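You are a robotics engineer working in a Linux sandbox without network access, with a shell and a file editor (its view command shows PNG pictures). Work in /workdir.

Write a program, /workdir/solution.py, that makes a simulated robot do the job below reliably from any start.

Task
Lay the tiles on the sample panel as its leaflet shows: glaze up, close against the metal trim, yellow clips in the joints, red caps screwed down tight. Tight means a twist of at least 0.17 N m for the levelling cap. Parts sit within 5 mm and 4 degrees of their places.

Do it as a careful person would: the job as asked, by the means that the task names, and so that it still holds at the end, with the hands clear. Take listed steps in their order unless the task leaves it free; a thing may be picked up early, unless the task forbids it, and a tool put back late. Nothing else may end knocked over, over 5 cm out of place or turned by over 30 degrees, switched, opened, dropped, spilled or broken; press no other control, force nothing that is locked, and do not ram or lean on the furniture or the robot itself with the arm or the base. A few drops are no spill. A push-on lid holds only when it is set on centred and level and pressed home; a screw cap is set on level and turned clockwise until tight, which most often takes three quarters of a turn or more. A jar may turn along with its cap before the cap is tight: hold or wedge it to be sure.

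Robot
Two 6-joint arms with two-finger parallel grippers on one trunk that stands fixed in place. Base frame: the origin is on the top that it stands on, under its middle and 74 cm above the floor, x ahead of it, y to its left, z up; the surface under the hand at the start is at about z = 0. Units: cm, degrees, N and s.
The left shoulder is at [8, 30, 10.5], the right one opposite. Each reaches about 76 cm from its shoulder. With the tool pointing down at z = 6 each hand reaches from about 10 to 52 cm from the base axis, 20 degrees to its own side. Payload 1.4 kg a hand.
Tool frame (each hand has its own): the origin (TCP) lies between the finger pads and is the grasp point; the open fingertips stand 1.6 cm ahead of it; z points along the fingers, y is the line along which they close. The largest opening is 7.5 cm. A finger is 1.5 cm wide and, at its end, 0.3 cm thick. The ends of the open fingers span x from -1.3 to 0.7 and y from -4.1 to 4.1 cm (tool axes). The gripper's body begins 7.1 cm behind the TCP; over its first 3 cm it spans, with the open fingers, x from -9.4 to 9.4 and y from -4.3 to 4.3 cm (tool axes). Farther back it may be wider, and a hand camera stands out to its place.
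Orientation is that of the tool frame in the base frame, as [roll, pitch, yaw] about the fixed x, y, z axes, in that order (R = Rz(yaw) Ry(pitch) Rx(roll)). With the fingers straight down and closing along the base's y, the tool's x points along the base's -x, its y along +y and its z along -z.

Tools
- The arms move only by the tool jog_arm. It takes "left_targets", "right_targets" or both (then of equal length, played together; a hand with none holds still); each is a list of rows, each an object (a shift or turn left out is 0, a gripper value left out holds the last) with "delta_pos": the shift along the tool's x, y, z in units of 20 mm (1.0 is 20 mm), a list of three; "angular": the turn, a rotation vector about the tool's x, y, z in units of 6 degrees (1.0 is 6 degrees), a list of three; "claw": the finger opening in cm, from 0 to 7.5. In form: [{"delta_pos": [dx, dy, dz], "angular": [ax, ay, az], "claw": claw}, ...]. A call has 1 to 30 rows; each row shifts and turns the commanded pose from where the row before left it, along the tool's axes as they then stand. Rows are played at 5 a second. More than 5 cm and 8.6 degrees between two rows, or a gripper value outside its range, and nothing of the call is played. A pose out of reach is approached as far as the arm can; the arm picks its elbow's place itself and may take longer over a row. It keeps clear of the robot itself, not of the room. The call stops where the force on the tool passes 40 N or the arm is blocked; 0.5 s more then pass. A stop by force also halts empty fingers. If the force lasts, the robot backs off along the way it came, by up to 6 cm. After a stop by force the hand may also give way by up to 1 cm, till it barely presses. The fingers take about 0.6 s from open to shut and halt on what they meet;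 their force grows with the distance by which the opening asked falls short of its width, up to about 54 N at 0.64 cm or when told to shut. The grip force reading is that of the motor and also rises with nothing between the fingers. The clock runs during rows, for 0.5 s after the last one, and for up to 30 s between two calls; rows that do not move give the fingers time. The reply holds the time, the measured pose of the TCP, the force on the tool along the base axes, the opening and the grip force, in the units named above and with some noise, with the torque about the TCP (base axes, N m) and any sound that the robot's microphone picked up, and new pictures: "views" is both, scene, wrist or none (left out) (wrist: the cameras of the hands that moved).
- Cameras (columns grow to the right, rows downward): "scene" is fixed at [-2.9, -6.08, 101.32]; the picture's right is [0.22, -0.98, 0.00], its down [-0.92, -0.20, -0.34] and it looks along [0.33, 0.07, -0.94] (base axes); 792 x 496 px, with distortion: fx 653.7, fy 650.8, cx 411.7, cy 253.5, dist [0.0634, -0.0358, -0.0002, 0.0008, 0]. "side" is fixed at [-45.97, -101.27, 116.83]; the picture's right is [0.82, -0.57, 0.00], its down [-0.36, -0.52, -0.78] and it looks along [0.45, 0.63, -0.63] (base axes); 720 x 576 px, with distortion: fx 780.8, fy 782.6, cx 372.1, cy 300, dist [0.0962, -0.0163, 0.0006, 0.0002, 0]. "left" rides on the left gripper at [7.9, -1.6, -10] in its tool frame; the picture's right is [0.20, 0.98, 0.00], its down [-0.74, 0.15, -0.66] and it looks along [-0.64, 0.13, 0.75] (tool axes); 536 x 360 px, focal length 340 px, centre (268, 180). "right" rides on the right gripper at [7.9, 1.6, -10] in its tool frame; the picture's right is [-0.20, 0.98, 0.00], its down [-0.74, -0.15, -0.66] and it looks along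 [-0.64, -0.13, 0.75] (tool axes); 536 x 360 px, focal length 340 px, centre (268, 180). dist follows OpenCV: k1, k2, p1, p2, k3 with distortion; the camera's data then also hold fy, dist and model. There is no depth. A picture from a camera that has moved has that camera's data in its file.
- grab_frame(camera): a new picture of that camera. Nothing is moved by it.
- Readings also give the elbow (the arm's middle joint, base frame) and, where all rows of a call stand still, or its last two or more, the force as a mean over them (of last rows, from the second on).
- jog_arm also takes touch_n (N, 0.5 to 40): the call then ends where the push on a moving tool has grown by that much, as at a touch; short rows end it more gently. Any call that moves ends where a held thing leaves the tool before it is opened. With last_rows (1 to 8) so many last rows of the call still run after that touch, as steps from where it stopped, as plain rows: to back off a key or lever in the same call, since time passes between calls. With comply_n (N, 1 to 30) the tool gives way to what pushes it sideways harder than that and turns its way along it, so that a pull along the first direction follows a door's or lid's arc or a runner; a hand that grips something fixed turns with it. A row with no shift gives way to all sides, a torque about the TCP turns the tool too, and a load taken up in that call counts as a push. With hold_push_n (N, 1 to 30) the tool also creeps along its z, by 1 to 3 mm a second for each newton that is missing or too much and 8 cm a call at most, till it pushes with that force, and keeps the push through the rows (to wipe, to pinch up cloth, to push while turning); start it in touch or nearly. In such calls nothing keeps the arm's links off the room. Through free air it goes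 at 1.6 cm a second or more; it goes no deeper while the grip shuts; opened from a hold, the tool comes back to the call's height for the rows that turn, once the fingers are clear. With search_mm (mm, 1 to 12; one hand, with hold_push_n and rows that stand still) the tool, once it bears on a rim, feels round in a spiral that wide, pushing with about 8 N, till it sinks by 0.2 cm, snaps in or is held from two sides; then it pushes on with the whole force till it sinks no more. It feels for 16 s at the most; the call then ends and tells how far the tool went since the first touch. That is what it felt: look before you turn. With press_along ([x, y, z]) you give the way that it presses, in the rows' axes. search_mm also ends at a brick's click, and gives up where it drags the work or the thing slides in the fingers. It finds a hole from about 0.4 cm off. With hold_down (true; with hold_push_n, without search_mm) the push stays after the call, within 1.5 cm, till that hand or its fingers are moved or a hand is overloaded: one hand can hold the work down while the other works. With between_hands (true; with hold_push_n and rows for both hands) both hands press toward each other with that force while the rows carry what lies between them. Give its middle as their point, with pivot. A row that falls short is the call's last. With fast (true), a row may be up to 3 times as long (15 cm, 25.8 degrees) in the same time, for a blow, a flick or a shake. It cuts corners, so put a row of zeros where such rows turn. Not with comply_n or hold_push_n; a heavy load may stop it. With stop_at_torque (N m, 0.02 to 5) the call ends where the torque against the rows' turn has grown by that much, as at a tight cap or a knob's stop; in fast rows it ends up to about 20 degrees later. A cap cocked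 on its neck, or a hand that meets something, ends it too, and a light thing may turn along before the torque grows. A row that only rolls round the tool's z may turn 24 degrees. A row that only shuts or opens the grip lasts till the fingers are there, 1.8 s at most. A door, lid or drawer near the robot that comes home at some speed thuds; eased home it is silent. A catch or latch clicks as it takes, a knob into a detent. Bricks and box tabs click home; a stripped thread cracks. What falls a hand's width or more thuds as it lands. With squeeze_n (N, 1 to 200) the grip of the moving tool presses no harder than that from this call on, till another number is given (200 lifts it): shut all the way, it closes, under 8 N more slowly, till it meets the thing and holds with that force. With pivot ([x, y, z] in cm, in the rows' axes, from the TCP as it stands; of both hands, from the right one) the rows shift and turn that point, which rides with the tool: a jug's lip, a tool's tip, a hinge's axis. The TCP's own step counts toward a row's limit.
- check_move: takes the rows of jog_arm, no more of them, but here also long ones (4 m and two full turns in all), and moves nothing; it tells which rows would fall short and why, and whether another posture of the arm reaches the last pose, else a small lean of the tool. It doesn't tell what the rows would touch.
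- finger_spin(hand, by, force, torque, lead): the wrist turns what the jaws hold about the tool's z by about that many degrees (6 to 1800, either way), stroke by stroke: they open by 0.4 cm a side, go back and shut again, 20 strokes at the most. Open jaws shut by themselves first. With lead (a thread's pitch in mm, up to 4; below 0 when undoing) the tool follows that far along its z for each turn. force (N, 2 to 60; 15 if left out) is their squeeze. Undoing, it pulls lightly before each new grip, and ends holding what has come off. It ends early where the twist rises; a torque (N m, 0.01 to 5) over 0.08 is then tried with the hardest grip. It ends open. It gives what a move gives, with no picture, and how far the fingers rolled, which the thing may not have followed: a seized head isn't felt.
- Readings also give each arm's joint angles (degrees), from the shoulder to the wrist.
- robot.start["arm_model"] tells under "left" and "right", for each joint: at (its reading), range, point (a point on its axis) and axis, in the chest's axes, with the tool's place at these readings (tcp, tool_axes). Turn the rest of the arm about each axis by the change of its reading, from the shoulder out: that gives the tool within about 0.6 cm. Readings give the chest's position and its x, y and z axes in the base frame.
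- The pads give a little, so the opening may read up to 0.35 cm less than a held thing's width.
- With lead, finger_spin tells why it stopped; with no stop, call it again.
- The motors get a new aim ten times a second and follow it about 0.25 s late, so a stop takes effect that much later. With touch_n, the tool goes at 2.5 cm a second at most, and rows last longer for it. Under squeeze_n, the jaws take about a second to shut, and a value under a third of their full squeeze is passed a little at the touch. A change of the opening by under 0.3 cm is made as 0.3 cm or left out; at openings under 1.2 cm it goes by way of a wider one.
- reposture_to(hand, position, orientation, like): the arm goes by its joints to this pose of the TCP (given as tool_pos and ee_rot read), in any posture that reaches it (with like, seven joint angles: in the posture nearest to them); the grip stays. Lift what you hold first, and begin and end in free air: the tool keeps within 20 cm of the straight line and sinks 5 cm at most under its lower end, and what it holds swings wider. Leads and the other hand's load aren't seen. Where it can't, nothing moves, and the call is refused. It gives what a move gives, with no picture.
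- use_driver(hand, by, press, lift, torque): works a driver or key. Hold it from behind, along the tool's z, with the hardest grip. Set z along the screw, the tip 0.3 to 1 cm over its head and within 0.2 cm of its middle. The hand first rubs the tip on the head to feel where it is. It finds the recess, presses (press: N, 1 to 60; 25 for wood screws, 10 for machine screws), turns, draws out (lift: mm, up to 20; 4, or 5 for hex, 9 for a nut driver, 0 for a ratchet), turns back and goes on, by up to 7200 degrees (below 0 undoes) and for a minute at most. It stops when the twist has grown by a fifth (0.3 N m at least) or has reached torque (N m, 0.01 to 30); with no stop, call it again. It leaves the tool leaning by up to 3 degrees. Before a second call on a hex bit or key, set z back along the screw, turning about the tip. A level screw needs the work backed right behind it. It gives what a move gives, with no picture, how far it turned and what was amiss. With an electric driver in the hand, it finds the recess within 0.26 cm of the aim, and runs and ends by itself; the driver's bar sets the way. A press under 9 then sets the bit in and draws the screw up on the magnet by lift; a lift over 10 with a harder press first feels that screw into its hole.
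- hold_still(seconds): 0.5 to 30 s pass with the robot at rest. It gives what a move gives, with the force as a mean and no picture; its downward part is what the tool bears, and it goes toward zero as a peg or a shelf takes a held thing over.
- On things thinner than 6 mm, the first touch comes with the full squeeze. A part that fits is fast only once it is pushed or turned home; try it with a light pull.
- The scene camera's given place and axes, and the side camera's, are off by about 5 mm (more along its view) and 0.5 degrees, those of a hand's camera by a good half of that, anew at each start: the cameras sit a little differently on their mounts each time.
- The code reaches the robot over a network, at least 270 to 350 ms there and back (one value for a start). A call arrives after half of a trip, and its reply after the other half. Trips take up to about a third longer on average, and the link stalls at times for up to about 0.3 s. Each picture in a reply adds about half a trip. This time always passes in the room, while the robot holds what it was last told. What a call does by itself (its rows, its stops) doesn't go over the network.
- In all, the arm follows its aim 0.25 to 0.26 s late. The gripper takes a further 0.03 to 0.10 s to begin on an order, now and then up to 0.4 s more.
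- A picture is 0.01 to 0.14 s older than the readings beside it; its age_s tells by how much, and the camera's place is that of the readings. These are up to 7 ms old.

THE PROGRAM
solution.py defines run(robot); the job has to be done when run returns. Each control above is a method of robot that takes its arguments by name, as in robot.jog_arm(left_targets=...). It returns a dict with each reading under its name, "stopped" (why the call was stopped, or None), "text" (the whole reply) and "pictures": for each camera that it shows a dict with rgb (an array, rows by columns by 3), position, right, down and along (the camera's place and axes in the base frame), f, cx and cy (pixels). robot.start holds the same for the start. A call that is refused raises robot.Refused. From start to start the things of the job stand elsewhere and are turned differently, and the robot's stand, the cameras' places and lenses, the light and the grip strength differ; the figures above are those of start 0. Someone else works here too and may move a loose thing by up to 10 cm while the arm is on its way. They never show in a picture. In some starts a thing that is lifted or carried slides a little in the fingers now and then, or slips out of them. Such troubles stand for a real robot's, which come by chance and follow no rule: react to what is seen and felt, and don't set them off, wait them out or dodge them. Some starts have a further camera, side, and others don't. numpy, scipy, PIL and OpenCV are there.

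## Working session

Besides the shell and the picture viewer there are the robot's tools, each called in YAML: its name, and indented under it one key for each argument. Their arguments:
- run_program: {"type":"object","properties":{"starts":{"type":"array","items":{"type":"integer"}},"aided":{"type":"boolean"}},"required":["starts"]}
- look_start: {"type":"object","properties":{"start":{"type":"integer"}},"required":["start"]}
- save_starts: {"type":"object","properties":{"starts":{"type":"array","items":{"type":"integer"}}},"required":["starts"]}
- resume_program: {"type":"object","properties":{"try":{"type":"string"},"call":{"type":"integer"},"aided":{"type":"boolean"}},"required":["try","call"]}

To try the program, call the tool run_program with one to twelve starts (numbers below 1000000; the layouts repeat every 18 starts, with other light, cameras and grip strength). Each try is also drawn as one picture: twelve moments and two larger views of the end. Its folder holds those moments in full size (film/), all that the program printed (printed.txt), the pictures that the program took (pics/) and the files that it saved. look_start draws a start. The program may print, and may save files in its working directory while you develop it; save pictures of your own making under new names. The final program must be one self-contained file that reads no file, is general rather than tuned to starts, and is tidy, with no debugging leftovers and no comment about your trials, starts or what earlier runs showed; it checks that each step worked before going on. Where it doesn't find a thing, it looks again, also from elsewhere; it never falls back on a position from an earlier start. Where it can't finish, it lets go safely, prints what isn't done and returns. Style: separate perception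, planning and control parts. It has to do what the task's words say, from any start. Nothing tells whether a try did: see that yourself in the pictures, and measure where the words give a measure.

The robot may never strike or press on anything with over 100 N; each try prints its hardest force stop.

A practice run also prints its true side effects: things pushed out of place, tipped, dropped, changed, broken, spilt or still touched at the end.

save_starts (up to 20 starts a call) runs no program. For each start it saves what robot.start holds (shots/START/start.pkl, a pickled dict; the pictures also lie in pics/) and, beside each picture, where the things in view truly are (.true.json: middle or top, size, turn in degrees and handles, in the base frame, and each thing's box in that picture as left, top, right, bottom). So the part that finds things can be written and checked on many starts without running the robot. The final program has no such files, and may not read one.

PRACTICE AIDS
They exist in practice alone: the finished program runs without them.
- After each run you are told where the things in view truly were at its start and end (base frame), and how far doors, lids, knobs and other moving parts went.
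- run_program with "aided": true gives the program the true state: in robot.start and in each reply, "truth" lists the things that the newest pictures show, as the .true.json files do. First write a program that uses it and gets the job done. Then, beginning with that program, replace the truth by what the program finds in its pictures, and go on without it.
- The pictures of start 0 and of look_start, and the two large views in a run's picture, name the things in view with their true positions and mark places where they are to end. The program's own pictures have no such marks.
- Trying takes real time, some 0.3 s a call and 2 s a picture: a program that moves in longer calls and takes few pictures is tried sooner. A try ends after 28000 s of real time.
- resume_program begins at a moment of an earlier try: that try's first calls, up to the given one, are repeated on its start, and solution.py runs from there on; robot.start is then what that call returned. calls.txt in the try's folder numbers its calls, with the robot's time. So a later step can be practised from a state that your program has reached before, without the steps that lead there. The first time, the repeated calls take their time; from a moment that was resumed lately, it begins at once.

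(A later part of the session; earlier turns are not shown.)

```bash
cd /workdir && cat src/50_planning.py
```

```text
# ======================================================================================
# Planning
# ======================================================================================

def tool_pose(tip, heading, lean=0.0):
    """The tool with its fingertips at a point, its camera looking along the heading, and its
    fingers leaning that way from straight down."""
    turn = rotation(heading * EZ) @ rotation(-lean * EY) @ np.diag([-1.0, 1, -1])
    return make_pose(tip - FINGERTIP * turn[:, 2], turn)


def screwing(place, level, heading, lean):
    """The tool at the neck of a cap whose underside is at this level."""
    return tool_pose(np.r_[place[:2], level + NECK_START + 0.1 + BLADE * np.sin(lean)], heading, lean)


def fingertip_level(tool):
    return apply(tool, np.array([(-BLADE, 0, FINGERTIP), (BLADE, 0, FINGERTIP)]))[:, 2].min()


def backed(tool, distance):
    return shifted(tool, -distance * tool[:3, 2])


def wire(corners, spacing):
    """Points along the edges of a box, or of a piece given as two sections of four corners."""
    pairs = [(i, i + 4) for i in range(4)] + [(i + k, (i + 1) % 4 + k) for i in range(4) for k in (0, 4)]
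    return np.vstack([corners] + [along(corners[i], corners[j], int(norm(corners[i] - corners[j]) / spacing))[0]
                                  for i, j in pairs])


def box_wire(low, high, spacing):
    return wire(box(low, high)[[0, 1, 3, 2, 4, 5, 7, 6]], spacing)


def distance_to(points, corners):
    """The least distance from any of the points to a line through the corners."""
    gaps = []
    for first, second in zip(corners, corners[1:]):
        share = np.clip((points - first) @ (second - first) / norm(second - first) ** 2, 0, 1)
        gaps.append(norm(points - first - np.outer(share, second - first), axis=1).min())
    return min(gaps)


@functools.lru_cache(maxsize=None)
def gripper_points(opening):
    fingers = [wire(piece, 0.5 if piece[:, 2].max() > -2 else 1.0) for piece in finger_pieces(opening)]
    points = np.vstack(fingers + [box_wire(*PALM, 1.5), box_wire(*CAMERA_BODY, 1.8)])
    return np.unique(points.round(2), axis=0)


def part_points(kind):
    return kind.corners if kind is CAP else np.vstack([box_wire(*size, 0.6) for size in kind.boxes])


class Obstacles:
    """Upright prisms, each a rectangle grown by a radius. Fingertips may come close to the
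    top of those that parts lie on."""

    TALL, NEAR, POST = 99.0, 0.3, 3.8

    def __init__(self, bench, but=()):
        self.rows = []
        self.add_box(bench.board, (-200, -200, 0), (200, 200, 0), self.NEAR)
        for size in (BOARD, *RAILS):
            self.add_box(bench.board, *size, self.NEAR)
        self.add_box(bench.panel, PANEL_LOW, np.r_[PANEL_HIGH[:2], RIB_TOP], self.NEAR)
        for trim in TRIMS:
            self.add_box(bench.panel, *trim, self.NEAR)
        for start, top in ((3.3, 1.5), (4.4, 4), (6.2, 8), (8.8, 13), (11.8, 26)):
            self.add_box(bench.board, (start, -60, 0), (40, 30, top))
        self.add_post((0, 0), 5.0, 3.0)
        self.add_post((0, 0), self.POST, self.TALL)
        for chain in bench.calibration.chains.values():
            self.add_box(make_pose(chain.base * (1, 1, 0)), (-6, -11, 0), (4.5, 11, 2.2))
        for part in bench.parts:
            if part.held or part in but:
                continue
            if part.kind.shape != "tile" and not part.sure:
                self.add_post(part.middle, 2.8, part.pose[2, 3] + 4.6)
            elif part.kind is CAP and tilt_of(part.pose) < 35 * DEG:
                for radius, height in ((SKIRT_RADIUS, 1.0), (NECK_RADIUS + 0.1, CAP_HEIGHT)):
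                    self.add_post(apply(part.pose, 0.8 * height * EZ), radius,
                                  apply(part.pose, ring(radius, height))[:, 2].max())
            else:
                for size in part.kind.boxes:
                    self.add_box(part.pose, *size, self.NEAR * (part.kind.shape == "tile"))
        self.rows = np.array(self.rows, np.float32)

    def add_post(self, centre, radius, top):
        self.rows.append((centre[0], centre[1], 1, 0, 0, 0, radius, top, 0))

    def add_box(self, pose, low, high, allowance=0.0):
        corners = apply(pose, box(low, high))
        centre, size, angle = cv2.minAreaRect(corners[:, :2].astype(np.float32))
        self.rows.append((*centre, np.cos(angle * DEG), np.sin(angle * DEG), size[0] / 2, size[1] / 2, 0,
                          corners[:, 2].max(), allowance))

    def gaps(self, points):
        """How far each point is beside each prism, and how far above it."""
        x, y, cosine, sine, half_x, half_y, radius, top, _ = self.rows.T
        points = points.astype(np.float32)
        dx, dy = points[:, :1] - x, points[:, 1:2] - y
        beside = np.hypot(np.maximum(np.abs(dx * cosine + dy * sine) - half_x, 0),
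                          np.maximum(np.abs(dy * cosine - dx * sine) - half_y, 0)) - radius
        return beside, points[:, 2:] - top

    def clearance(self, points):
        beside, above = self.gaps(points)
        return np.maximum(np.where(beside > 0, beside, -9), above + self.rows[:, 8]).min()

    def lift(self, points, side, height):
        """How much higher the points must be to pass with these margins over all that is not tall."""
        beside, above = self.gaps(points)
        return max(0.0, ((height - above) * (beside < side) * (self.rows[:, 7] < self.TALL)).max())


class Grip:
    """A way to hold a part: the tool's pose in the part's frame, and the part's width between the pads.
    A steep grip takes a part that lies on its side or stands on its head."""

    def __init__(self, height, heading, lean, width, cost=0.0, offset=0.0):
        self.steep = abs(lean) > 45
        tip = 0, offset, height + BLADE * abs(np.sin(lean * DEG)) * (not self.steep)
        self.pose = tool_pose(tip, heading * DEG, lean * DEG)
        self.pose = backed(self.pose, -0.2 * self.steep * (1 + width))
        self.width, self.cost = width, cost + (lean / 14) ** 2
        self.opening = min(width + (2.8 if width < 2 else 2.2), WIDEST)

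    def cramped(self):
        """The same grip for where there is little room: less widely opened and, if steep, less deep."""
        grip = copy.copy(self)
        grip.pose, grip.opening, grip.cost = backed(self.pose, 0.35 * self.steep), self.width + 1.0, self.cost + 8
        return grip


STEM_SIDES, STEEP = ((90, STEM[0], 0), (0, STEM[1], 5)), (60, 75, 88, -60, -75, -88)
GRIPS = {"tile": [Grip(0.22 + 0.005 * abs(lean), heading, lean, TILE[0])
                  for lean in (0, 8, 16, 24, 32, -12) for heading in (90, -90)],
         "clip": [Grip(2.0, heading, lean, width, cost)
                  for lean in (0, 10, 20, 30, -12, -24) for heading, width, cost in STEM_SIDES],
         "cap": [Grip(1.6, 0, lean, 2 * NECK_RADIUS) for lean in (0, 12, 24, -15)]}
SPARE_GRIPS = {"tile": [Grip(0.3, 90, lean, TILE[0], 9 + abs(offset), offset)
                        for lean in (0, 20) for offset in (0, 2, -2, 3.5, -3.5)],
               "clip": [Grip(2.1, heading, lean, width, cost) for lean in STEEP for heading, width, cost in STEM_SIDES],
               "cap": [Grip(2.2, 0, lean, 2 * NECK_RADIUS) for lean in STEEP]
               + [Grip(1.6, 0, lean, 2 * NECK_RADIUS) for lean in (36, -27, -38)]
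               + [Grip(0.15, 0, lean, 2 * SKIRT_RADIUS) for lean in (150, -150, 170, -170)]}
GRIPS["tile"] += [grip.cramped() for grip in GRIPS["tile"]]
SPARE_GRIPS = {shape: grips + [grip.cramped() for grip in grips] for shape, grips in SPARE_GRIPS.items()}
SYMMETRIES = {shape: [flat_pose((0, 0, 0), yaw * DEG) for yaw in range(0, 360, step)]
              for shape, step in (("tile", 180), ("clip", 180), ("cap", 20))}
SKEWS = {"tile": [[(0, 0, 0)], [(-5, 0, 0), (5, 0, 0)], [(-9, 0, 0), (9, 0, 0)]],
         "clip": [[(0, 0, 0)], list(itertools.product((0, -15, 15), (0,), (0, -18, 18))),
                  list(itertools.product((0, -25, 25), (0,), (0, -30, 30)))],
         "cap": [[(0, 0, 0)], [(-15, 0, 0), (15, 0, 0)]]}


def turning_cost(kind, symmetry):
    """A tile is rather not swung round above the work."""
    return 4.0 * (kind.shape == "tile" and symmetry[0, 0] < 0)


class Planner:
    """Chooses hands, grips, viewpoints and paths."""

    CLEAR, HOVER, UNREACHABLE = 0.3, 3.5, 30.0
    TILE_ASIDE = 1.4
    PARKED = np.array([62, -10, 102, 74, 90, 0]) * DEG

    def __init__(self, bench):
        self.bench, self.calibration, self.chains = bench, bench.calibration, bench.calibration.chains
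        self.other_arm = {hand: self.skeleton(other, self.parked(other)) for hand, other in zip(HANDS, HANDS[::-1])}

    def parked(self, hand):
        return self.PARKED * (SIDE[hand] * np.sign(self.chains[hand].axes[0, 2]), 1, 1, 1, 1, 1)

    def posture(self, hand, tool, seed=None):
        """The joint readings for a true pose of the tool, or None if it is beyond the joints' limits."""
        chain = self.chains[hand]
        if seed is None and (norm(tool[:2, 3] - chain.base[:2]) > 68 or abs(chain.seed(tool)[5]) > 135 * DEG):
            return None
        angles = self.calibration.angles_for(hand, tool, seed)
        return angles if angles is not None and chain.slack(angles) >= 0 else None

    def skeleton(self, hand, angles):
        """An arm's foot, shoulder, elbow and wrist joints."""
        joints = self.chains[hand].forward(angles)[1]
        return np.vstack([joints[0] * (1, 1, 0), joints[1:]])

    def rooms(self, hand, angles, points):
        """The room between points of the tool and the arm's own column, between the arm and
        the other one, which is parked, and between its links and the post."""
        points, own = apply(self.chains[hand].forward(angles)[0], points), self.skeleton(hand, angles)
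        links = np.linspace(own[2:-1], own[3:], 6).reshape(-1, 3)
        return np.array([distance_to(points, own[:3]) - 5.3,
                         min(distance_to(points, self.other_arm[hand]) - 7.0,
                             distance_to(links, self.other_arm[hand]) - 11.5),
                         norm(links[:, :2], axis=1).min() - Obstacles.POST - 4.0])

    def strain(self, hand, angles):
        """A cost that grows near the joints' limits and with the wrist turned far."""
        return max(0.0, 1 - self.chains[hand].slack(angles) / (12 * DEG)) ** 2 * 2 + 0.15 * angles[5] ** 2

    def reach_cost(self, hand, tools, opening, obstacles, clear=CLEAR, lead=None):
        """What it costs to pass through these tool poses; None if one is out of reach or not clear.
        To press on something, the command has to lead the last pose."""
        angles, cost = None, 0.0
        for tool in tools:
            angles = self.posture(hand, tool, angles)
            if angles is None or self.rooms(hand, angles, gripper_points(round(opening, 1))).min() < 0:
                return None
            cost = max(cost, self.strain(hand, angles))
        if lead is not None and self.posture(hand, shifted(tools[-1], lead), angles) is None:
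            return None
        clearance = min(obstacles.clearance(apply(tool, gripper_points(round(opening, 1)))) for tool in tools)
        return cost + 3 * max(0.0, 0.45 - clearance) if clearance >= clear else None

    def take(self, hand, part, grip, obstacles):
        """The cost of taking a part with this grip, and the tool's pose in the part's frame. A light
        or tilted part may be taken askew, since the pads turn it square as they shut."""
        pose, options = self.bench.unsunk(part), []
        square = tilt_of(pose) < 4 * DEG if part.kind.shape == "tile" else grip.width == STEM[1] and not grip.steep
        for skews in SKEWS[part.kind.shape]:
            for symmetry, skew in itertools.product(SYMMETRIES[part.kind.shape], skews):
                relative = symmetry @ grip.pose @ turn_about(0.7 * EZ, rotation(np.array(skew) * DEG))
                tool = pose @ relative
                if tool[2, 2] < -0.7:
                    cost = self.reach_cost(hand, (tool, backed(tool, self.HOVER)), grip.opening, obstacles)
                    if cost is not None:
                        cost += turning_cost(part.kind, symmetry) + 3 * part.grips_tried.count((hand, grip))
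                        options.append((cost + (norm(skew) / 14) ** 2, relative))
            if options or square:
                break
        return min(options, key=lambda option: option[0], default=None)

    def nearly_laid(self, slot, part):
        """Whether a loose part lies so that it need only be pushed home or screwed down. A tile
        that would have to cross a rib is rather taken again, as long as a finger fits behind it."""
        shift, yaw = self.bench.offset(slot, part)
        low, high, turn, tilt = {"tile": ((-3.5, -2.5, -0.2), (0.5, 0.5, 0.2), 8, 2),
                                 "clip": ((-5, -0.2, -0.1), (0.5, 0.2, 0.1), 5, 3),
                                 "cap": ((-0.7, -0.7, -0.4), (0.7, 0.7, 1.3), 180, 12)}[slot.kind.shape]
        near = ((shift > low) & (shift < high)).all() and abs(yaw) < turn * DEG and tilt_of(part.pose) < tilt * DEG
        return near and not (slot.kind.shape == "tile" and shift[1] < -0.35 and self.takes(part, GRIPS["tile"]))

    def lay(self, hand, slot, grip_pose, width, obstacles, clear=CLEAR, near=None):
        """The cost of laying a part that is held so, and the pose in which it is set down; if a
        pose is given, one that is turned little from it."""
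        shape, options = slot.kind.shape, []
        ways = {"tile": ((0, -self.TILE_ASIDE, 2.0), (0, -self.TILE_ASIDE, 0.25), (0, 0.4, 0.25)),
                "clip": ((0, 0, 2.0), (0, 0, 0)), "cap": ((0, 0, 3.7), (0, 0, 0))}[shape]
        lead = 1.1 * self.bench.panel[:3, 1] if shape == "tile" else None
        for short in {"tile": (1.2, 1.6, 2.0), "clip": (2.6,), "cap": (0.0,)}[shape]:
            for symmetry in SYMMETRIES[shape]:
                pose = self.bench.panel @ shifted(slot.pose, -short * EX) @ symmetry
                tools = [shifted(pose @ grip_pose, self.bench.panel[:3, :3] @ shift) for shift in ways]
                cost = self.reach_cost(hand, tools, width + 0.7, obstacles, clear, lead)
                if cost is not None:
                    swing = turning_cost(slot.kind, symmetry) if near is None else 9 * angle_between(near, pose)
                    options.append((cost + swing + short, pose))
            if options:
                break
        return min(options, key=lambda option: option[0], default=None)

    def takes(self, part, grips):
        obstacles = Obstacles(self.bench, [part])
        options = {(hand, grip): self.take(hand, part, grip, obstacles) for hand in HANDS for grip in grips}
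        return {key: option for key, option in options.items() if option is not None}

    def lays(self, slot, but):
        obstacles = Obstacles(self.bench, but + slot.beneath())
        options = {(hand, grip): self.lay(hand, slot, grip.pose, grip.width, obstacles)
                   for hand in HANDS for grip in GRIPS[slot.kind.shape]}
        return {key: option for key, option in options.items() if option is not None}

    def route(self, takes, lays):
        """The cheapest (cost, hand, grip, tool's pose at the part) that serves both to take and to lay."""
        options = [(cost + lays[hand, grip][0] + grip.cost, hand, grip, relative)
                   for (hand, grip), (cost, relative) in takes.items() if (hand, grip) in lays]
        return min(options, key=lambda option: option[0], default=(self.UNREACHABLE, None, None, None))

    def choose(self, slots):
        """The part for the first of these slots, so that the others can be served too, and its route.
        A part that lies on the panel or on another tile goes first. Tiles are rather not carried
        back over the others on their rack."""
        parts = self.bench.loose(slots[0].kind)
        takes = [self.takes(part, GRIPS[part.kind.shape]) for part in parts]
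        routes = [[self.route(take, lays) for take in takes]
                  for lays in (self.lays(slot, parts) for slot in slots[:len(parts)])]
        tiles = slots[0].kind.shape == "tile"
        urgent = [self.bench.on_panel(part.middle, 2) or tiles and part.pose[2, 3] > RACK_TOP + 0.25 for part in parts]

        def way_back(slot, part):
            shift = self.bench.offset(slot, part)[0]
            return max(0.0, shift[0] + 1.2 + self.behind(slot, shift[1]))

        def rank(order):
            costs = [row[i][0] + tiles * (0.06 if slot.row < 2 else 0.02) * way_back(slot, parts[i]) ** 2
                     for row, slot, i in zip(routes, slots, order)]
            return not urgent[order[0]], sum(costs) + 0.05 * costs[0]

        first = min(itertools.permutations(range(len(parts)), len(routes)), key=rank)[0]
        return (parts[first], *routes[0][first][1:])

    def spots(self, part, helper):
        """Free, level places for a part, the handiest for that hand first."""
        bench, base = self.bench, self.chains[helper].base
        others = [apply(other.pose, footprint(other.kind))
                  for other in bench.parts if other is not part and not other.held]
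        others = np.vstack(others + [apply(bench.panel, box_wire(PANEL_LOW, PANEL_HIGH, 1))])[:, :2]
        under = footprint(part.kind) + 0.8 * np.sign(footprint(part.kind))
        spots = [bench.board @ make_pose((x, y, RACK_TOP))
                 for x in RACK_PLACES for y in RACKS if part.kind.shape == "tile"]
        for x, y in itertools.product(np.arange(-36.8, -22, 1.5), np.arange(-50, 20, 2.5)):
            pose = bench.board @ make_pose((x, y, 0))
            heights = bench.heights(apply(pose, under), part)
            if np.ptp(heights) < 0.05 and heights[0] < BOARD_TOP + 0.05:
                spots.append(shifted(pose, heights[0] * EZ))
        gaps = [norm(apply(pose, footprint(part.kind))[:, None, :2] - others, axis=2).min() for pose in spots]
        costs = [abs(norm((pose[:3, 3] - base)[:2]) - 30) + 3 * max(0.0, 4.5 - gap)
                 + 0.15 * norm(pose[:3, 3] - part.middle) + 2 * max(0.0, 17 - norm(pose[:2, 3]))
                 for pose, gap in zip(spots, gaps)]
        return [spots[i] for i in np.argsort(costs) if gaps[i] > 2.2]

    def aside(self, hand, part, grip_pose, opening, helper):
        """A pose to put a part down in, from which the helper can take it again; None if there is none.
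        A part in a steep grip may be let go at a slant from which it falls on its feet, and a cap
        that stood on its head is laid on its side."""
        obstacles, kind = Obstacles(self.bench, [part]), part.kind
        lean = np.arctan2(-grip_pose[2, 0], -grip_pose[2, 2]) / DEG
        rest, regrip, slants = 0, GRIPS[kind.shape][0], (0,) if abs(lean) < 40 else (15, 25, 38)
        if abs(lean) > 120:
            rest, regrip, slants = CAP_LYING, SPARE_GRIPS[kind.shape][1], CAP_LYING + np.array([0, 12, 24])
        axis = np.sign(lean) * grip_pose[:3, 1]
        yaws = np.arange(0, 360, 180 if kind.shape == "tile" else 30) * DEG
        for spot in self.spots(part, helper)[:40]:
            options = []
            for yaw, slant in itertools.product(yaws, slants):
                pose, rested = (resting_pose(kind, spot[:3, :3] @ rotation(yaw * EZ) @ rotation(angle * DEG * axis),
                                             spot[:3, 3], spot[2, 3]) for angle in (slant, rest))
                tool = pose @ grip_pose
                cost = self.reach_cost(hand, (tool, shifted(tool, 2 * EZ)), opening, obstacles)
                again = cost is not None and self.take(helper, Part(kind, rested), regrip, obstacles)
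                if again:
                    options.append((cost + again[0] + 3 * slant * DEG, pose))
            if options:
                return min(options, key=lambda option: option[0])[1]
        return None

    def helper(self, slot):
        """The hand that lays a part in the slot most easily."""
        lays = self.lays(slot, self.bench.loose(slot.kind))
        if not lays:
            raise Setback(f"no hand reaches the place of the {slot}")
        return min(lays, key=lambda key: lays[key][0] + key[1].cost)[0]

    def detour(self, part, helper):
        """The hand, grip and tool's pose with which a part can be moved to a better place, or None."""
        takes = self.takes(part, GRIPS[part.kind.shape] + SPARE_GRIPS[part.kind.shape])
        for hand, grip in sorted(takes, key=lambda key: takes[key][0] + 0.2 * key[1].cost)[:6]:
            if self.aside(hand, part, grip.pose, grip.width + 1.2, helper) is not None:
                return hand, grip, takes[hand, grip][1]
        return None

    def strokes(self, slot, opening):
        """The hand and the lean with which a cap is best screwed down, and the headings of a stroke."""
        obstacles, options = Obstacles(self.bench, [slot.part] + slot.beneath()), []
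        for hand, lean in itertools.product(HANDS, np.array([0, 10, 20, 30]) * DEG):
            run = []
            for heading in np.arange(200, -201, -10) * DEG:
                tools = [screwing(slot.part.pose[:3, 3], level, heading, lean)
                         for level in (THREAD_START + 0.3, TILE_TOP)]
                run = run + [heading] if self.reach_cost(hand, tools, opening, obstacles) is not None else []
                if len(run) > 5:
                    stroke = run[-19:]
                    cost = 2 * lean - len(stroke) * 10 * DEG + 0.01 * abs(np.mean(stroke))
                    options.append((cost, hand, lean, stroke))
        if not options:
            raise Setback(f"the {slot} cannot be reached for turning")
        return min(options, key=lambda option: option[0])[1:]

    def viewpoints(self, hand, target, heading=None, lean=15 * DEG, distance=7.5, opening=WIDEST):
        """Tool poses from which the hand's camera sees a point, with their costs, the best first."""
        obstacles, options = Obstacles(self.bench), []
        headings, leans = np.arange(-180, 180, 15) * DEG, np.array([-15, 0, 15, 30]) * DEG
        for own_heading, own_lean in itertools.product(headings, leans):
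            tool = tool_pose(np.zeros(3), own_heading, own_lean)
            tool[:3, 3] = target - tool[:3, :3] @ (-1.5, 0, distance)
            angles = self.posture(hand, tool)
            body = gripper_points(opening)
            if angles is not None and min(obstacles.clearance(apply(tool, body)), *self.rooms(hand, angles, body)) > 1:
                aside = 0 if heading is None else 2 * (1 - np.cos(own_heading - heading))
                options.append((self.strain(hand, angles) + 2 * aside + 3 * (own_lean - lean) ** 2, tool))
        return sorted(options, key=lambda option: option[0])

    def pusher(self, hand, part, contact, direction, travel, near):
        """The pose, near a given one, in which the shut fingers touch a part to push it.
        For a clip the fingertips lead, so that they meet its stem low down and do not tip it."""
        obstacles, options = Obstacles(self.bench, [part]), []
        slant, height, thickness = (20 * DEG, 0.85, 0.3) if part.kind is CLIP else (0.0, 0.2, 0.38)
        for turn, lean in itertools.product((90, -90), (0, 8, 16, 24, 32, -12)):
            heading = np.arctan2(direction[1], direction[0]) + turn * DEG
            tip = contact + (height + BLADE * abs(np.sin(lean * DEG))) * EZ - thickness * direction
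            tool = turn_about(tip, rotation(slant * np.cross(direction, EZ))) @ tool_pose(tip, heading, lean * DEG)
            tools = [shifted(tool, shift)
                     for shift in (2.5 * EZ - 0.6 * direction, -0.6 * direction, (travel - 0.4) * direction)]
            cost = self.reach_cost(hand, tools, 0.0, obstacles, 0.05, 1.6 * direction)
            if cost is not None:
                options.append((cost + (lean / 20) ** 2 + angle_between(near, tool), tool))
        return min(options, key=lambda option: option[0])[1] if options else None

    def shove(self, part):
        """The hand, the tool's pose at first touch and the way of the shortest push over free ground
        after which a part can be taken, or None."""
        obstacles, shape = Obstacles(self.bench, [part]), part.kind.shape
        points = apply(self.bench.unsunk(part), part_points(part.kind))
        low, core = points[:, 2].min(), points + 0.08 * (part.middle - points)
        body, least = points[points[:, 2] > low + 0.2] - part.middle, min(obstacles.clearance(core), 0.2) - 0.2
        for distance, heading in itertools.product((2, 4, 6, 8), range(0, 360, 90 if shape == "tile" else 45)):
            direction = rotation((yaw_of(part.pose) + heading * DEG) * EZ) @ EX
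            way, contact = distance * direction, np.r_[part.middle[:2], low] + (body @ direction).min() * direction
            moved = Part(part.kind, shifted(part.pose, way))
            if (obstacles.clearance(np.linspace(core, core + way, 1 + distance).reshape(-1, 3)) > least
                    and self.bench.in_work_area(moved.middle)
                    and any(self.take(hand, moved, grip, obstacles)
                            for grip in GRIPS[shape] + SPARE_GRIPS[shape] for hand in HANDS)):
                for hand in sorted(HANDS, key=lambda hand: norm(contact - self.chains[hand].base)):
                    tool = self.pusher(hand, part, contact, direction, distance, tool_pose(contact, 0.0))
                    if tool is not None:
                        return hand, tool, way
        return None

    @staticmethod
    def behind(slot, from_left):
        """How far behind the place where it is set down a tile has to pass the stems and its neighbour."""
        return TILE[0] + JOINT if slot.column == 1 and from_left > 8 else 0.5 * slot.row

    def carrying(self, hand, slot, start, goal):
        """Postures between two poses of the tool that keep a tile over the bare ribs, behind all that is laid.
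        One for the first row leaves the other tiles on the rack before it moves back."""
        ahead, from_left = (start - goal)[:3, 3] @ self.bench.panel[:3, :2]
        if slot.kind.shape != "tile" or abs(from_left) < 8 or angle_between(start, goal) > 60 * DEG:
            return []
        lane, to_trim = min(-self.behind(slot, from_left), ahead + 1.5), self.bench.panel[:3, 0]
        tools = [between(start, goal, share) for share in np.linspace(0.4 * (slot.row == 0), 1, 6)]
        tools = [shifted(tool, (lane - (tool - goal)[:3, 3] @ to_trim) * to_trim) for tool in tools]
        return [angles for tool in tools if (angles := self.posture(hand, tool)) is not None]

    def path(self, hand, stations, body):
        """Three runs of postures: up from the first station, across above all things and round what is
        tall, and down to the last. A long way also clears parts that may have been moved. body holds
        the points of the gripper and its load in the tool's frame."""
        chain, obstacles, line = self.chains[hand], Obstacles(self.bench), [stations[0]]
        places = [chain.forward(angles)[0][:3, 3] for angles in stations]
        for first, second, way in zip(stations, stations[1:], np.diff(places, axis=0)):
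            count = 2 + int(max(norm(way) / 1.2, np.abs(second - first).max() / (4 * DEG)))
            line += list(np.linspace(first, second, count)[1:])
        count = len(line)
        slope = 0.5 * np.maximum(np.abs(np.subtract.outer(np.arange(count), np.arange(count))) - 1, 0)
        pillars = np.array([chain.base, self.other_arm[hand][0], np.zeros(3)])
        floor = BOARD_TOP + STEM[2] + 1.0 if norm((places[-1] - places[0])[:2]) > 9 else 0.0

        def moved(angles, height, *outwards):
            pose = chain.forward(angles)[0]
            shift = height * EZ + sum(by * unit((pose[:3, 3] - pillar) * (1, 1, 0))
                                      for by, pillar in zip(outwards, pillars))
            return chain.nearest(shifted(pose, shift), angles) if norm(shift) > 0.01 else angles

        def needs_at(angles):
            points, rooms = apply(self.calibration.tool(hand, angles), body), self.rooms(hand, angles, body)
            rooms[2] = min(rooms[2], norm(points[:, :2], axis=1).min() - Obstacles.POST - 0.5)
            return np.r_[max(obstacles.lift(points, 1.2, 1.5), floor - points[:, 2].min()), 0.5 - rooms]

        across, detours = line, np.zeros((count, 4))
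        for attempt in range(7):
            needs = np.array([needs_at(angles) for angles in across])
            needs[[0, -1], 1:] = 0
            if needs.max() < 0.25 + 0.15 * attempt:
                break
            detours = (np.maximum(needs, 0) + detours - slope[:, :, None]).max(1)
            detours[[0, -1], 1:] = 0
            across = [moved(angles, *detour) for angles, detour in zip(line, detours)]
        else:
            raise Setback("no clear path is found")
        up, down = ([moved(end, height) for height in np.linspace(0, top, 2 + int(top))] if top > 0.05 else []
                    for end, top in ((line[0], detours[0, 0]), (line[-1], detours[-1, 0])))
        return up, across, down[::-1]
```

```bash
cd /workdir && cat src/40_state.py | sed -n 1,260p; ls -dt */ | head -20; cat dev/build.py
```

```text
# ======================================================================================
# Perception: what is known of the arms and the bench
# ======================================================================================

class Setback(Exception):
    """A step did not work; it may be tried again after a new look."""


# A fit or a choice that has nothing to go on is handled like any other setback.
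SETBACKS = (Setback, ValueError, cv2.error)


class Calibration:
    """A Kalman filter over the panel's place and over what each arm's readings miss: for each
    joint an offset and a give under the hand's weight, a shift of the arm's base, a misfit of the
    hand on the wrist, and a small drift of the tool that fades as it travels. Its frame is the
    scene camera's base frame."""

    OFFSETS, GIVES, BASE, WRIST, DRIFT = slice(0, 6), slice(6, 12), slice(12, 15), slice(15, 21), slice(21, 27)
    ARM = {"left": np.arange(27), "right": np.arange(27, 54)}
    PANEL = np.arange(54, 57)
    GIVE = np.array([0, 0.01, 0.02, 0.075, 0.08, 0.05]) * DEG
    DRIFT_SPREAD = np.r_[[0.1] * 3, [0.25 * DEG] * 3]
    HAND_MASS_AT, USUAL_LEVERS = (-3, 0, -10), np.array([0, 35, 24, 0, 0, 0])

    def __init__(self, start):
        self.chains = {hand: Chain(start, hand) for hand in HANDS}
        arm = np.r_[np.zeros(6), self.GIVE, np.zeros(15)]
        doubt = np.r_[np.array([0.7, 0.6, 0.6, 2.5, 2, 2]) * DEG, 0.3 * self.GIVE + 0.01 * DEG, 1.3, 1.3, 0.3,
                      [0.15] * 3, [0.3 * DEG] * 3, self.DRIFT_SPREAD]
        self.state = np.r_[arm, arm, np.zeros(3)]
        self.covariance = np.diag(np.r_[doubt, doubt, np.zeros(3)] ** 2)
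        self.last_seen_from = {hand: np.eye(4) for hand in HANDS}

    def panel(self, state=None):
        x, y, yaw = (self.state if state is None else state)[self.PANEL]
        return flat_pose((x, y, 0), yaw)

    def place_panel(self, pose):
        self.state[self.PANEL] = pose[0, 3], pose[1, 3], yaw_of(pose)
        self.covariance[self.PANEL] = self.covariance[:, self.PANEL] = 0
        self.doubt_panel(0.4, 1.2 * DEG)

    def doubt_panel(self, shift, turn):
        """Allows for the panel having slid, and having turned about its middle."""
        swing = turn * np.r_[np.cross(EZ, -self.panel()[:3, :3] @ PANEL_MIDDLE)[:2], 1]
        self.covariance[np.ix_(self.PANEL, self.PANEL)] += np.diag([shift ** 2, shift ** 2, 0]) + np.outer(swing, swing)

    def bends(self, hand, angles, state=None):
        """By how much the joints truly stand off these readings."""
        arm = (self.state if state is None else state)[self.ARM[hand]]
        pose, points, axes = self.chains[hand].forward(angles)
        levers = self.chains[hand].jacobian(make_pose(apply(pose, self.HAND_MASS_AT)), points, axes)[2]
        return arm[self.OFFSETS] - arm[self.GIVES] * (levers + self.USUAL_LEVERS)

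    def tool(self, hand, angles, reading=None, state=None):
        """The tool's true pose at these joint readings; its own reading is finer than theirs."""
        arm, chain = (self.state if state is None else state)[self.ARM[hand]], self.chains[hand]
        pose = chain.forward(angles + self.bends(hand, angles, state))[0]
        if reading is not None:
            pose = pose @ inv(chain.forward(angles)[0]) @ reading
        return shifted(nudged(pose @ nudged(np.eye(4), arm[self.WRIST]), arm[self.DRIFT]), arm[self.BASE])

    def angles_for(self, hand, tool, seed=None):
        """The joint readings at which the tool is truly at this pose, limits aside, or None."""
        arm = self.state[self.ARM[hand]]
        flange = nudged(shifted(tool, -arm[self.BASE]), -arm[self.DRIFT]) @ inv(nudged(np.eye(4), arm[self.WRIST]))
        true = self.chains[hand].inverse(flange, seed)
        return None if true is None else true - self.bends(hand, true - self.bends(hand, true))

    def arrive(self, hand, reading):
        """Lets the drift fade for the way that the tool has come since its last look."""
        way = step_between(self.last_seen_from[hand], reading)
        kept = 0.95 * np.exp(-norm(way[:3]) / 20 - norm(way[3:]) / (70 * DEG))
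        drift = self.ARM[hand][self.DRIFT]
        self.state[drift] *= kept
        self.covariance[drift] *= kept
        self.covariance[:, drift] *= kept
        self.covariance[drift, drift] += (1 - kept ** 2) * self.DRIFT_SPREAD ** 2
        self.last_seen_from[hand] = reading

    def slopes(self, hand, angles):
        """How the panel's pose, as seen from the hand, changes with each part of the state."""
        tool, panel = self.tool(hand, angles), self.panel()
        slopes = np.zeros((6, len(self.state)))
        for i in np.r_[self.ARM[hand], self.PANEL]:
            state = self.state.copy()
            state[i] += 1e-5
            seen = tool @ inv(self.tool(hand, angles, None, state)) @ self.panel(state)
            slopes[:, i] = step_between(panel, seen) / 1e-5
        return slopes

    def expected_spread(self, slopes):
        return slopes @ self.covariance @ slopes.T

    def surprise(self, slopes, seen):
        step = step_between(self.panel(), seen)
        return step @ np.linalg.solve(self.expected_spread(slopes), step)

    def absorb(self, hand, angles, slopes, fit):
        """Takes in a fit of the panel that was made with the expected spread as its prior."""
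        expected, tool = self.expected_spread(slopes), self.tool(hand, angles)
        gain = self.covariance @ slopes.T @ inv(expected)
        for _ in range(3):
            self.state += gain @ step_between(tool @ inv(self.tool(hand, angles)) @ self.panel(), fit.pose)
        self.covariance -= gain @ (expected - fit.covariance) @ gain.T
        self.covariance = (self.covariance + self.covariance.T) / 2


class Part:
    """A tile, clip or cap. It is sure once a hand's camera has measured its pose."""

    def __init__(self, kind, pose, sure=False):
        self.kind, self.pose, self.sure = kind, pose, sure
        self.slot, self.held, self.grips_tried = None, False, []

    @property
    def middle(self):
        return apply(self.pose, self.kind.middle)

    @property
    def loose(self):
        return self.slot is None and not self.held


class Bench:
    """Where the board, the panel and the parts are."""

    def __init__(self, calibration):
        self.calibration, self.board, self.parts = calibration, np.eye(4), []

    @property
    def panel(self):
        return self.calibration.panel()

    def loose(self, kind):
        return [part for part in self.parts if part.kind is kind and part.loose]

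    def carry_along(self, former_panel):
        """Moves what lies on the panel with it, after the panel's pose has changed."""
        for part in self.parts:
            if part.slot is not None:
                part.pose = self.panel @ inv(former_panel) @ part.pose

    def in_work_area(self, places):
        local = (np.asarray(places)[..., :2] - self.board[:2, 3]) @ self.board[:2, :2]
        return ((local > BOARD[0][:2] - (26, 6)) & (local < BOARD[1][:2] + (5, 6))).all(-1)

    def on_panel(self, point, margin=0.0):
        local = apply(inv(self.panel), point)[:2]
        return bool((local > PANEL_LOW[:2] - margin).all() and (local < PANEL_HIGH[:2] + margin).all())

    def on_rack(self, part):
        """Whether a tile lies squarely on a rack."""
        local = inv(self.board) @ part.pose
        return (part.kind.shape == "tile" and abs(local[0, 1]) < 0.12
                and np.abs(local[1, 3] - np.array(RACKS)).min() < 1.5
                and np.abs(local[0, 3] - np.array(RACK_PLACES)).min() < 1.5)

    def taken(self, kind, places):
        """Where a part of this kind would be one that is laid already."""
        reach, taken = np.maximum(kind.corners.max(0)[:2] * (0.8, 0.6), 1.5), False
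        for part in self.parts:
            if part.kind is kind and part.slot is not None:
                taken = taken | (np.abs((places[..., :2] - part.pose[:2, 3]) @ part.pose[:2, :2]) < reach).all(-1)
        return taken

    def offset(self, slot, part):
        """How far a part is off a slot, in the panel's frame: its shift and its turn."""
        local = inv(self.panel) @ part.pose
        return local[:3, 3] - slot.pose[:3, 3], (yaw_of(local) + np.pi / 2) % np.pi - np.pi / 2

    def faces(self, but=None):
        """The boxes on whose top a part may lie."""
        boxes = [(self.board, *size) for size in (BOARD, *RAILS)]
        boxes += [(self.panel, *size) for size in (*TRIMS, (PANEL_LOW, np.r_[PANEL_HIGH[:2], RIB_TOP]))]
        return boxes + [(part.pose, *standing(TILE)) for part in self.parts
                        if part.kind.shape == "tile" and part is not but and part.sure and not part.held]

    def heights(self, places, but=None):
        """The height of the topmost face at each place."""
        places = np.asarray(places, np.float32)[..., :2]
        heights = np.zeros(places.shape[:-1], np.float32)
        for pose, low, high in self.faces(but):
            local = (places - pose[:2, 3]) @ pose[:2, :2]
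            inside = ((local > low[:2]) & (local < high[:2])).all(-1)
            heights = np.maximum(heights, inside * (pose[2, 3] + high[2] + local @ pose[2, :2]))
        return heights

    def unsunk(self, part):
        """A part's pose, raised if it was measured a little below all the faces under it."""
        corners = apply(part.pose, part.kind.corners)
        return shifted(part.pose, np.clip(self.heights(corners, part).min() - corners[:, 2].min(), 0, 0.6) * EZ)

    def levels_near(self, pose, kind, but=None):
        """The heights of the faces that a part at about this pose may stand on."""
        levels = np.unique(self.heights(apply(pose, footprint(kind)), but).round(2))
        return [*levels, *[SLAB_TOP] * (kind is CLIP and self.on_panel(pose[:3, 3]))]

    def resting_steps(self, tile, steps):
        """Completes level steps from a tile's flat pose with the rise and tilt at which it would rest."""
        pose, points = flat_pose(tile.pose[:3, 3], yaw_of(tile.pose)), footprint(tile.kind)
        arms = (points @ pose[:3, :3].T)[None]
        turns = steps[:, 5, None, None]
        places = pose[:3, 3] + steps[:, None, :3] + np.cos(turns) * arms + np.sin(turns) * np.cross(EZ, arms)
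        heights = self.heights(places, tile)
        slopes = np.array(list(itertools.product((0, -5, 5, -10, 10, -16, 16, -24, 24, -32, 32),
                                                 (0, -3, 3, -6, 6, -9, 9, -12, 12, -16, 16, -20, 20)))) * DEG
        middles = np.array([(heights - (points[:, :2] @ np.sin(slope)).astype(np.float32)).max(1) for slope in slopes])
        best = (middles + 0.3 * norm(slopes, axis=1)[:, None]).argmin(0)
        tilts = np.c_[slopes[best, 1], -slopes[best, 0], 0 * best] @ pose[:3, :3].T
        rises = middles[best, np.arange(len(steps))] - pose[2, 3]
        return pose, steps + np.c_[np.outer(rises, EZ), tilts]

    def blockers(self, but=None, panel=None):
        """The boxes that may hide something from a camera, if need be with the panel at another pose."""
        move = np.eye(4) if panel is None else panel @ inv(self.panel)
        boxes = [(move @ self.panel, *size) for size in (*TRIMS, (PANEL_LOW + 0.15, PANEL_HIGH - 0.15))]
        for part in self.parts:
            if part is not but and (part.sure or part.kind.shape == "tile"):
                pose = part.pose if part.held else move @ part.pose
                boxes += [(pose, low - 0.04, high + 0.04) for low, high in part.kind.boxes]
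        return boxes

    def note(self, kind, pose, sure):
        """Enters a loose part, in place of one of its kind that was thought to be about there."""
        middle = apply(pose, kind.middle)
        near = [part for part in self.loose(kind) if norm((part.middle - middle)[:2]) < 2.2]
        if not near:
            self.parts.append(Part(kind, pose, sure))
            return self.parts[-1]
        part = min(near, key=lambda part: norm(part.middle - middle))
        turned = kind.shape == "tile" and abs(part.pose[:3, 0] @ pose[:3, 1]) > 0.12
        if sure or turned or not part.sure or norm((part.middle - middle)[:2]) > 1.5:
            part.pose, part.sure = pose, sure
        return part


class Eyes:
    """Takes pictures and keeps the calibration and the bench up to date with them."""

    HELD_SPREAD = {"tile": spread((0.5, 0.1, 0.12), np.array([2, 3, 1.2]) * DEG),
                   "clip": spread((0.3, 0.15, 0.15), np.array([1, 1.5, 1.5]) * DEG),
                   "cap": spread((0.4, 0.12, 0.2), np.array([1.5, 2.5, 1]) * DEG)}

    def __init__(self, link, bench):
        self.link, self.bench, self.calibration = link, bench, bench.calibration
        pictures = link.robot.start["pictures"]
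        self.given_mounts = {hand: inv(link.tools[hand]) @ View(pictures[hand]).pose for hand in HANDS}
        self.mounts, self.finger_views = dict(self.given_mounts), {hand: [] for hand in HANDS}

    def learn_mount(self, arm, picture):
        view = View(picture, arm.opening)
        view.pose = self.given_mounts[arm.hand]
        self.finger_views[arm.hand].append(view)
        mount = camera_mount(self.finger_views[arm.hand])
        if mount is not None:
            self.mounts[arm.hand] = mount

    def look(self, arm, learn_mount=False):
runs/
dev/
src/
shots/
pics/
start0/
import sys,glob,base64,zlib
# build.py final | build.py script.py [checkpoint.pkl]
s=''.join(open(f).read() for f in sorted(glob.glob('/workdir/src/*.py'))).rstrip()+'\n'
if sys.argv[1]=='final':s=''.join(l for l in s.splitlines(True) if '#dev' not in l)
else:
    s+='\nRESUME=%r\n'%(base64.b64encode(zlib.compress(open(sys.argv[2],'rb').read())).decode() if len(sys.argv)>2 else None)
    s+=open('/workdir/dev/hook.py').read()+open(sys.argv[1]).read()
compile(s,'s','exec');open('/workdir/solution.py','w').write(s)
```

```bash
cd /workdir && ls -dt tries/* 2>/dev/null | head; ls -t /tmp/*.py | head -10; ls -t dev/*.py | head -5
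```

```text
/tmp/e.py
/tmp/solution_041.py
/tmp/e3.py
/tmp/e2.py
/tmp/e1.py
/tmp/solution_032.py
/tmp/before_wrap.py
/tmp/e4.py
dev/x9.py
dev/t_post.py
dev/yaws.py
dev/endcheck.py
dev/x8.py
```

```bash
cd /workdir && cat dev/x9.py; echo ------; cat dev/hook.py; echo -----; ls runs | tail -5; ls runs/043* ; cat runs/043*/*/printed.txt runs/043*/printed.txt 2>/dev/null | cut -c1-300 | tail -50; ls -t dev/*.pkl /tmp/*.pkl | head -5
```

```text
# practice only: sets the last cap down beside the post and the arm's foot, then fetches it from there
def run(robot):
    job=make_job(robot)
    try:
        try:
            pl,b=job.planner,job.bench;slot=job.slots[-1]
            for spot in ((4.2,-6.0),(14,-30),(5.9,4.2)):
                job.survey(CAP);part=b.loose(CAP)[0];opts=[];takes=pl.takes(part,GRIPS['cap']+SPARE_GRIPS['cap'][6:9])
                there=Part(CAP,make_pose((*spot,0.)));ob=Obstacles(b,[part])
                for (h,g),(c,rel) in takes.items():
                    o=pl.take(h,there,g,ob)
                    if o:opts.append((c+o[0],h,g,rel,o[1]))
                if not opts:P_('no way to',spot);continue
                _,h,g,rel,rel2=min(opts,key=lambda o:o[0]);arm=job.take(job.use(h),part,g,rel)
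                keep=pl.aside;pl.aside=lambda *a:there.pose@rel2@inv(g.pose);job.put_aside(arm,h);pl.aside=keep
                job.scan();job.survey(CAP);part=b.loose(CAP)[0]
                P_('direct',pl.choose([slot])[1]);job.persist(lambda:(job.survey(CAP),job.make_reachable(b.loose(CAP)[0],pl.helper(slot))))
            job.persist(job.fill_all,job.slots)
        except Setback as s:print('Giving up',s)
        job.leave();print('done',sum(s.done for s in job.slots))
    except Exception:P_(traceback.format_exc())
    dump()
------
# ---- dev hook ----
import pickle,os,time,traceback,sys,types,base64,zlib
np.set_printoptions(precision=2,suppress=True,linewidth=220)
SHOTS=[];JOB=[None];CALLS=[0];TRACE=[]
def T_():return JOB[0].link.readings.get('time',0)
LOG=[]
def P_(*a):LOG.append(' '.join(('[%d %.0f] '%(CALLS[0],T_())+' '.join(map(str,a))).split()).replace('[ ','[').replace(' ]',']'))
def sdeg(s):return np.r_[s[:3],s[3:]/DEG]
def truth_local(reply,kind,guess):
    th=reply.get('truth') or []
    if isinstance(th,dict):th=th.get('things',[])
    pn=[t for t in th if 'panel' in t['name']]
    if pn:JOB[0].tp=flat_pose((*pn[0]['centre'][:2],0),(pn[0]['yaw']+90)*DEG)@make_pose((8.6,15.3,0))
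    c=[t for t in th if kind.name.split()[0] in t['name']]
    if not c or not hasattr(JOB[0],'tp'):return ''
    L=[apply(inv(JOB[0].tp),t['centre']) for t in c];g=apply(inv(JOB[0].bench.panel)@guess,(0,0,kind.corners[:,2].max()/2))
    i=int(np.argmin([norm(l-g) for l in L]));return 'est-true %s true %s yaw %.0f tilt %d'%(g-L[i],L[i],c[i]['yaw'],c[i]['tilt'])
_call=Link.call
def call(self,control,**k):
    CALLS[0]+=1;cm={h:a.command for h,a in JOB[0].arms.items()};r=_call(self,control,**k)
    if r.get('stopped'):P_('STOP',r['stopped'])
    TRACE.append((CALLS[0],control,k,{a:b for a,b in r.items() if a not in('pictures',)},cm))
    if r.get('pictures'):self.last=r
    return r
Link.call=call
_look=Eyes.look
def look(self,arm,**k):
    before=arm.tool;ih=arm.in_hand.copy();rec=dict(hand=arm.hand,before=before,in_hand0=ih,load=arm.load and arm.load.kind.name,panel0=self.bench.panel,parts=[(p.kind.name,p.pose.copy(),p.sure,p.slot is not None,p.held) for p in self.bench.parts])
    try:v=_look(self,arm,**k)
    finally:
        rec.update(call=CALLS[0],reply=self.link.last,opening=arm.opening,mount=self.mounts.get(arm.hand),tool=arm.tool,panel=self.bench.panel,in_hand=arm.in_hand,angles=arm.angles,reading=arm.reading);SHOTS.append(rec)
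    rec['after']=rec['parts'];f=getattr(v,'panel_fit',None);o='look#%d %s'%(len(SHOTS)-1,arm.hand[0])
    if f:o+=' panel %d/%d %s corr %s'%(f.agreed,f.looked,'' if v.shows_panel else 'REJ',sdeg(step_between(inv(rec['panel0'])@before,inv(self.bench.panel)@arm.tool)))
    if arm.load is not None:o+=' | held %d/%d d %s %s'%(v.load_fit.agreed,v.load_fit.looked,sdeg(step_between(ih,arm.in_hand)),truth_local(self.link.last,arm.load.kind,arm.load.pose))
    P_(o);return v
Eyes.look=look
_measure=Eyes.measure
def measure(self,view,part,*a,**k):
    b=part.pose;ok=_measure(self,view,part,*a,**k);f=view.part_fit;SHOTS[-1]['after']=[(p.kind.name,p.pose.copy(),p.sure,p.slot is not None,p.held) for p in self.bench.parts]
    P_('  measure',part.kind.name,ok,'%d/%d'%(f.agreed,f.looked),'d',sdeg(step_between(b,f.pose)),truth_local(self.link.last,part.kind,f.pose),'tilt %.0f'%(tilt_of(f.pose)/DEG));return ok
Eyes.measure=measure
_locate=Eyes.locate
def locate(self,view,part,*a,**k):
    b=part.pose;sd=_locate(self,view,part,*a,**k);f=view.part_fit;SHOTS[-1]['after']=[(p.kind.name,p.pose.copy(),p.sure,p.slot is not None,p.held) for p in self.bench.parts];e=JOB[0].bench.offset(part.slot,part)
    P_('  locate',part.kind.name,'sd',sd,'%d/%d'%(f.agreed,f.looked),'d',step_between(b,f.pose)[:2],truth_local(self.link.last,part.kind,f.pose),'ERR %s %.1f'%(e[0][:3 if part.kind is CAP else 2],e[1]/DEG));return sd
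Eyes.locate=locate
_note=Bench.note
def note(self,kind,pose,sure):
    if sure:P_('  detect',kind.name,pose[:3,3],'tilt %.0f'%(tilt_of(pose)/DEG),truth_local(JOB[0].link.last,kind,pose))
    return _note(self,kind,pose,sure)
Bench.note=note
_adv=Arm.advance
def advance(self,tool,d,*a,**k):
    r=_adv(self,tool,d,*a,**k);P_('  advance short %.2f'%r,'lag',sdeg(step_between(self.reading,self.command)),'F',self.link.readings[self.hand+'_ft_force']);return r
Arm.advance=advance
_feel=Arm.feel
def feel(self,tool,d):
    _feel(self,tool,d);P_('  feel past %.2f'%((self.tool-tool)[:3,3]@d),'lag',sdeg(step_between(self.reading,self.command))[:3],truth_local(self.link.readings,self.load.kind,self.tool@self.in_hand))
Arm.feel=feel
_relax=Arm.relax
def relax(self,*a,**k):
    P_('  relax lag',sdeg(step_between(self.reading,self.command)),'F',self.link.readings[self.hand+'_ft_force'],'load at',(inv(JOB[0].bench.panel)@self.tool@self.in_hand)[:3,3]);return _relax(self,*a,**k)
Arm.relax=relax
_print=print
def print(*a,**k):P_('PRINT',*a)
_strain=Screwing.strain
def strain(self,*a):
    h=self.heading;r=_strain(self,*a);P_('  strain from %.0f to %.0f turned %.0f peak %.2f'%(h/DEG,self.heading/DEG,self.turned/DEG,r));return r
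Screwing.strain=strain
_fill=Job.fill
def fill(self,slot):
    _fill(self,slot);checkpoint(str(slot))
Job.fill=fill
_take=Job.take
def take(self,arm,part,grip,rel):
    P_('take',part.kind.name,arm.hand,part.pose[:3,3],'lean %.0f'%(-np.arcsin(grip.pose[2,0])/DEG),'w',grip.width);return _take(self,arm,part,grip,rel)
Job.take=take
_aside=Job.put_aside
def put_aside(self,arm,h):
    p=arm.load;_aside(self,arm,h);P_('put aside',p.kind.name,p.pose[:3,3],'tilt %.0f'%(tilt_of(p.pose)/DEG))
Job.put_aside=put_aside
_flp=Eyes.find_loose_parts
def flp(self,view):
    _flp(self,view);P_('scan',' '.join('%s%s(%.0f,%.0f,%.1f)'%(p.kind.name[:2],'' if p.sure else '?',*p.pose[:3,3]) for p in self.bench.parts if p.loose))
Eyes.find_loose_parts=flp
def state_of(job):
    b=job.bench;c=b.calibration
    return dict(calls=CALLS[0],state=c.state,cov=c.covariance,seen=c.last_seen_from,board=b.board,mounts=job.eyes.mounts,given=job.eyes.given_mounts,readings={k:v for k,v in job.link.readings.items() if k not in('pictures','truth')},
      parts=[(KINDS.index(p.kind),{k:v for k,v in vars(p).items() if k not in('kind','slot','grips_tried')},job.slots.index(p.slot) if p.slot else None) for p in b.parts],
      slots=[{k:v for k,v in vars(s).items() if k not in('kind','part','pose','under')} for s in job.slots],
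      arms={h:(a.command,a.trim,b.parts.index(a.load) if a.load else None,a.in_hand) for h,a in job.arms.items()},
      start={k:job.link.robot.start[k] for k in('arm_model','chest position','chest axes')} if not hasattr(job,'start0') else job.start0)
def restore(job,d):
    b=job.bench;c=b.calibration;CALLS[0]=d['calls'];job.start0=d['start'];job.eyes.given_mounts=d['given']
    c.state,c.covariance,c.last_seen_from,b.board,job.eyes.mounts=d['state'],d['cov'],d['seen'],d['board'],d['mounts']
    for s,v in zip(job.slots,d['slots']):vars(s).update(v)
    for k,v,s in d['parts']:
        p=Part(KINDS[k],v['pose']);vars(p).update(v);b.parts.append(p)
        if s is not None:p.slot=job.slots[s];p.slot.part=p;p.slot.done=d['slots'][s].get('done',True)
    for h,(cm,tr,l,ih) in d['arms'].items():
        a=job.arms[h];a.command,a.trim,a.in_hand=cm,tr,ih;a.load=None if l is None else b.parts[l]
def checkpoint(name):
    P_('== checkpoint',name);pickle.dump(state_of(JOB[0]),open('ck_%03d.pkl'%CALLS[0],'wb'))
def make_job(robot):
    d=pickle.loads(zlib.decompress(base64.b64decode(RESUME))) if RESUME else None
    if d:
        for k,v in d['start'].items():robot.start[k]=v
        if 'left' not in (robot.start.get('pictures') or {}) or 'right' not in robot.start['pictures']:
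            robot.start['pictures']={h:dict(rgb=np.zeros((9,9,3)),f=1,cx=0,cy=0,right=EX,down=EY,along=EZ,position=EX) for h in HANDS}
        for k,v in d['readings'].items():robot.start.setdefault(k,v)
    job=JOB[0]=Job(robot);job.link.last=robot.start
    if d:restore(job,d)
    return job
def dump():
    open('log.txt','w').write('\n'.join(LOG)+'\n');_print('\n'.join(l[:150] for l in LOG[-1:]));pickle.dump(SHOTS,open('shots.pkl','wb'));pickle.dump(TRACE,open('trace.pkl','wb'))
-----
042_start52201
042_start73417
042_start777781
042_start905122
043_start10
calls.txt
film
film.png
log.txt
pics
printed.txt
shots.pkl
solution.py
trace.pkl
[666 1422] PRINT done 13
/tmp/ck.pkl
dev/drop_b_cap.pkl
dev/drop_b_clip.pkl
dev/drop_b_tile.pkl
dev/drop_a_cap.pkl
```

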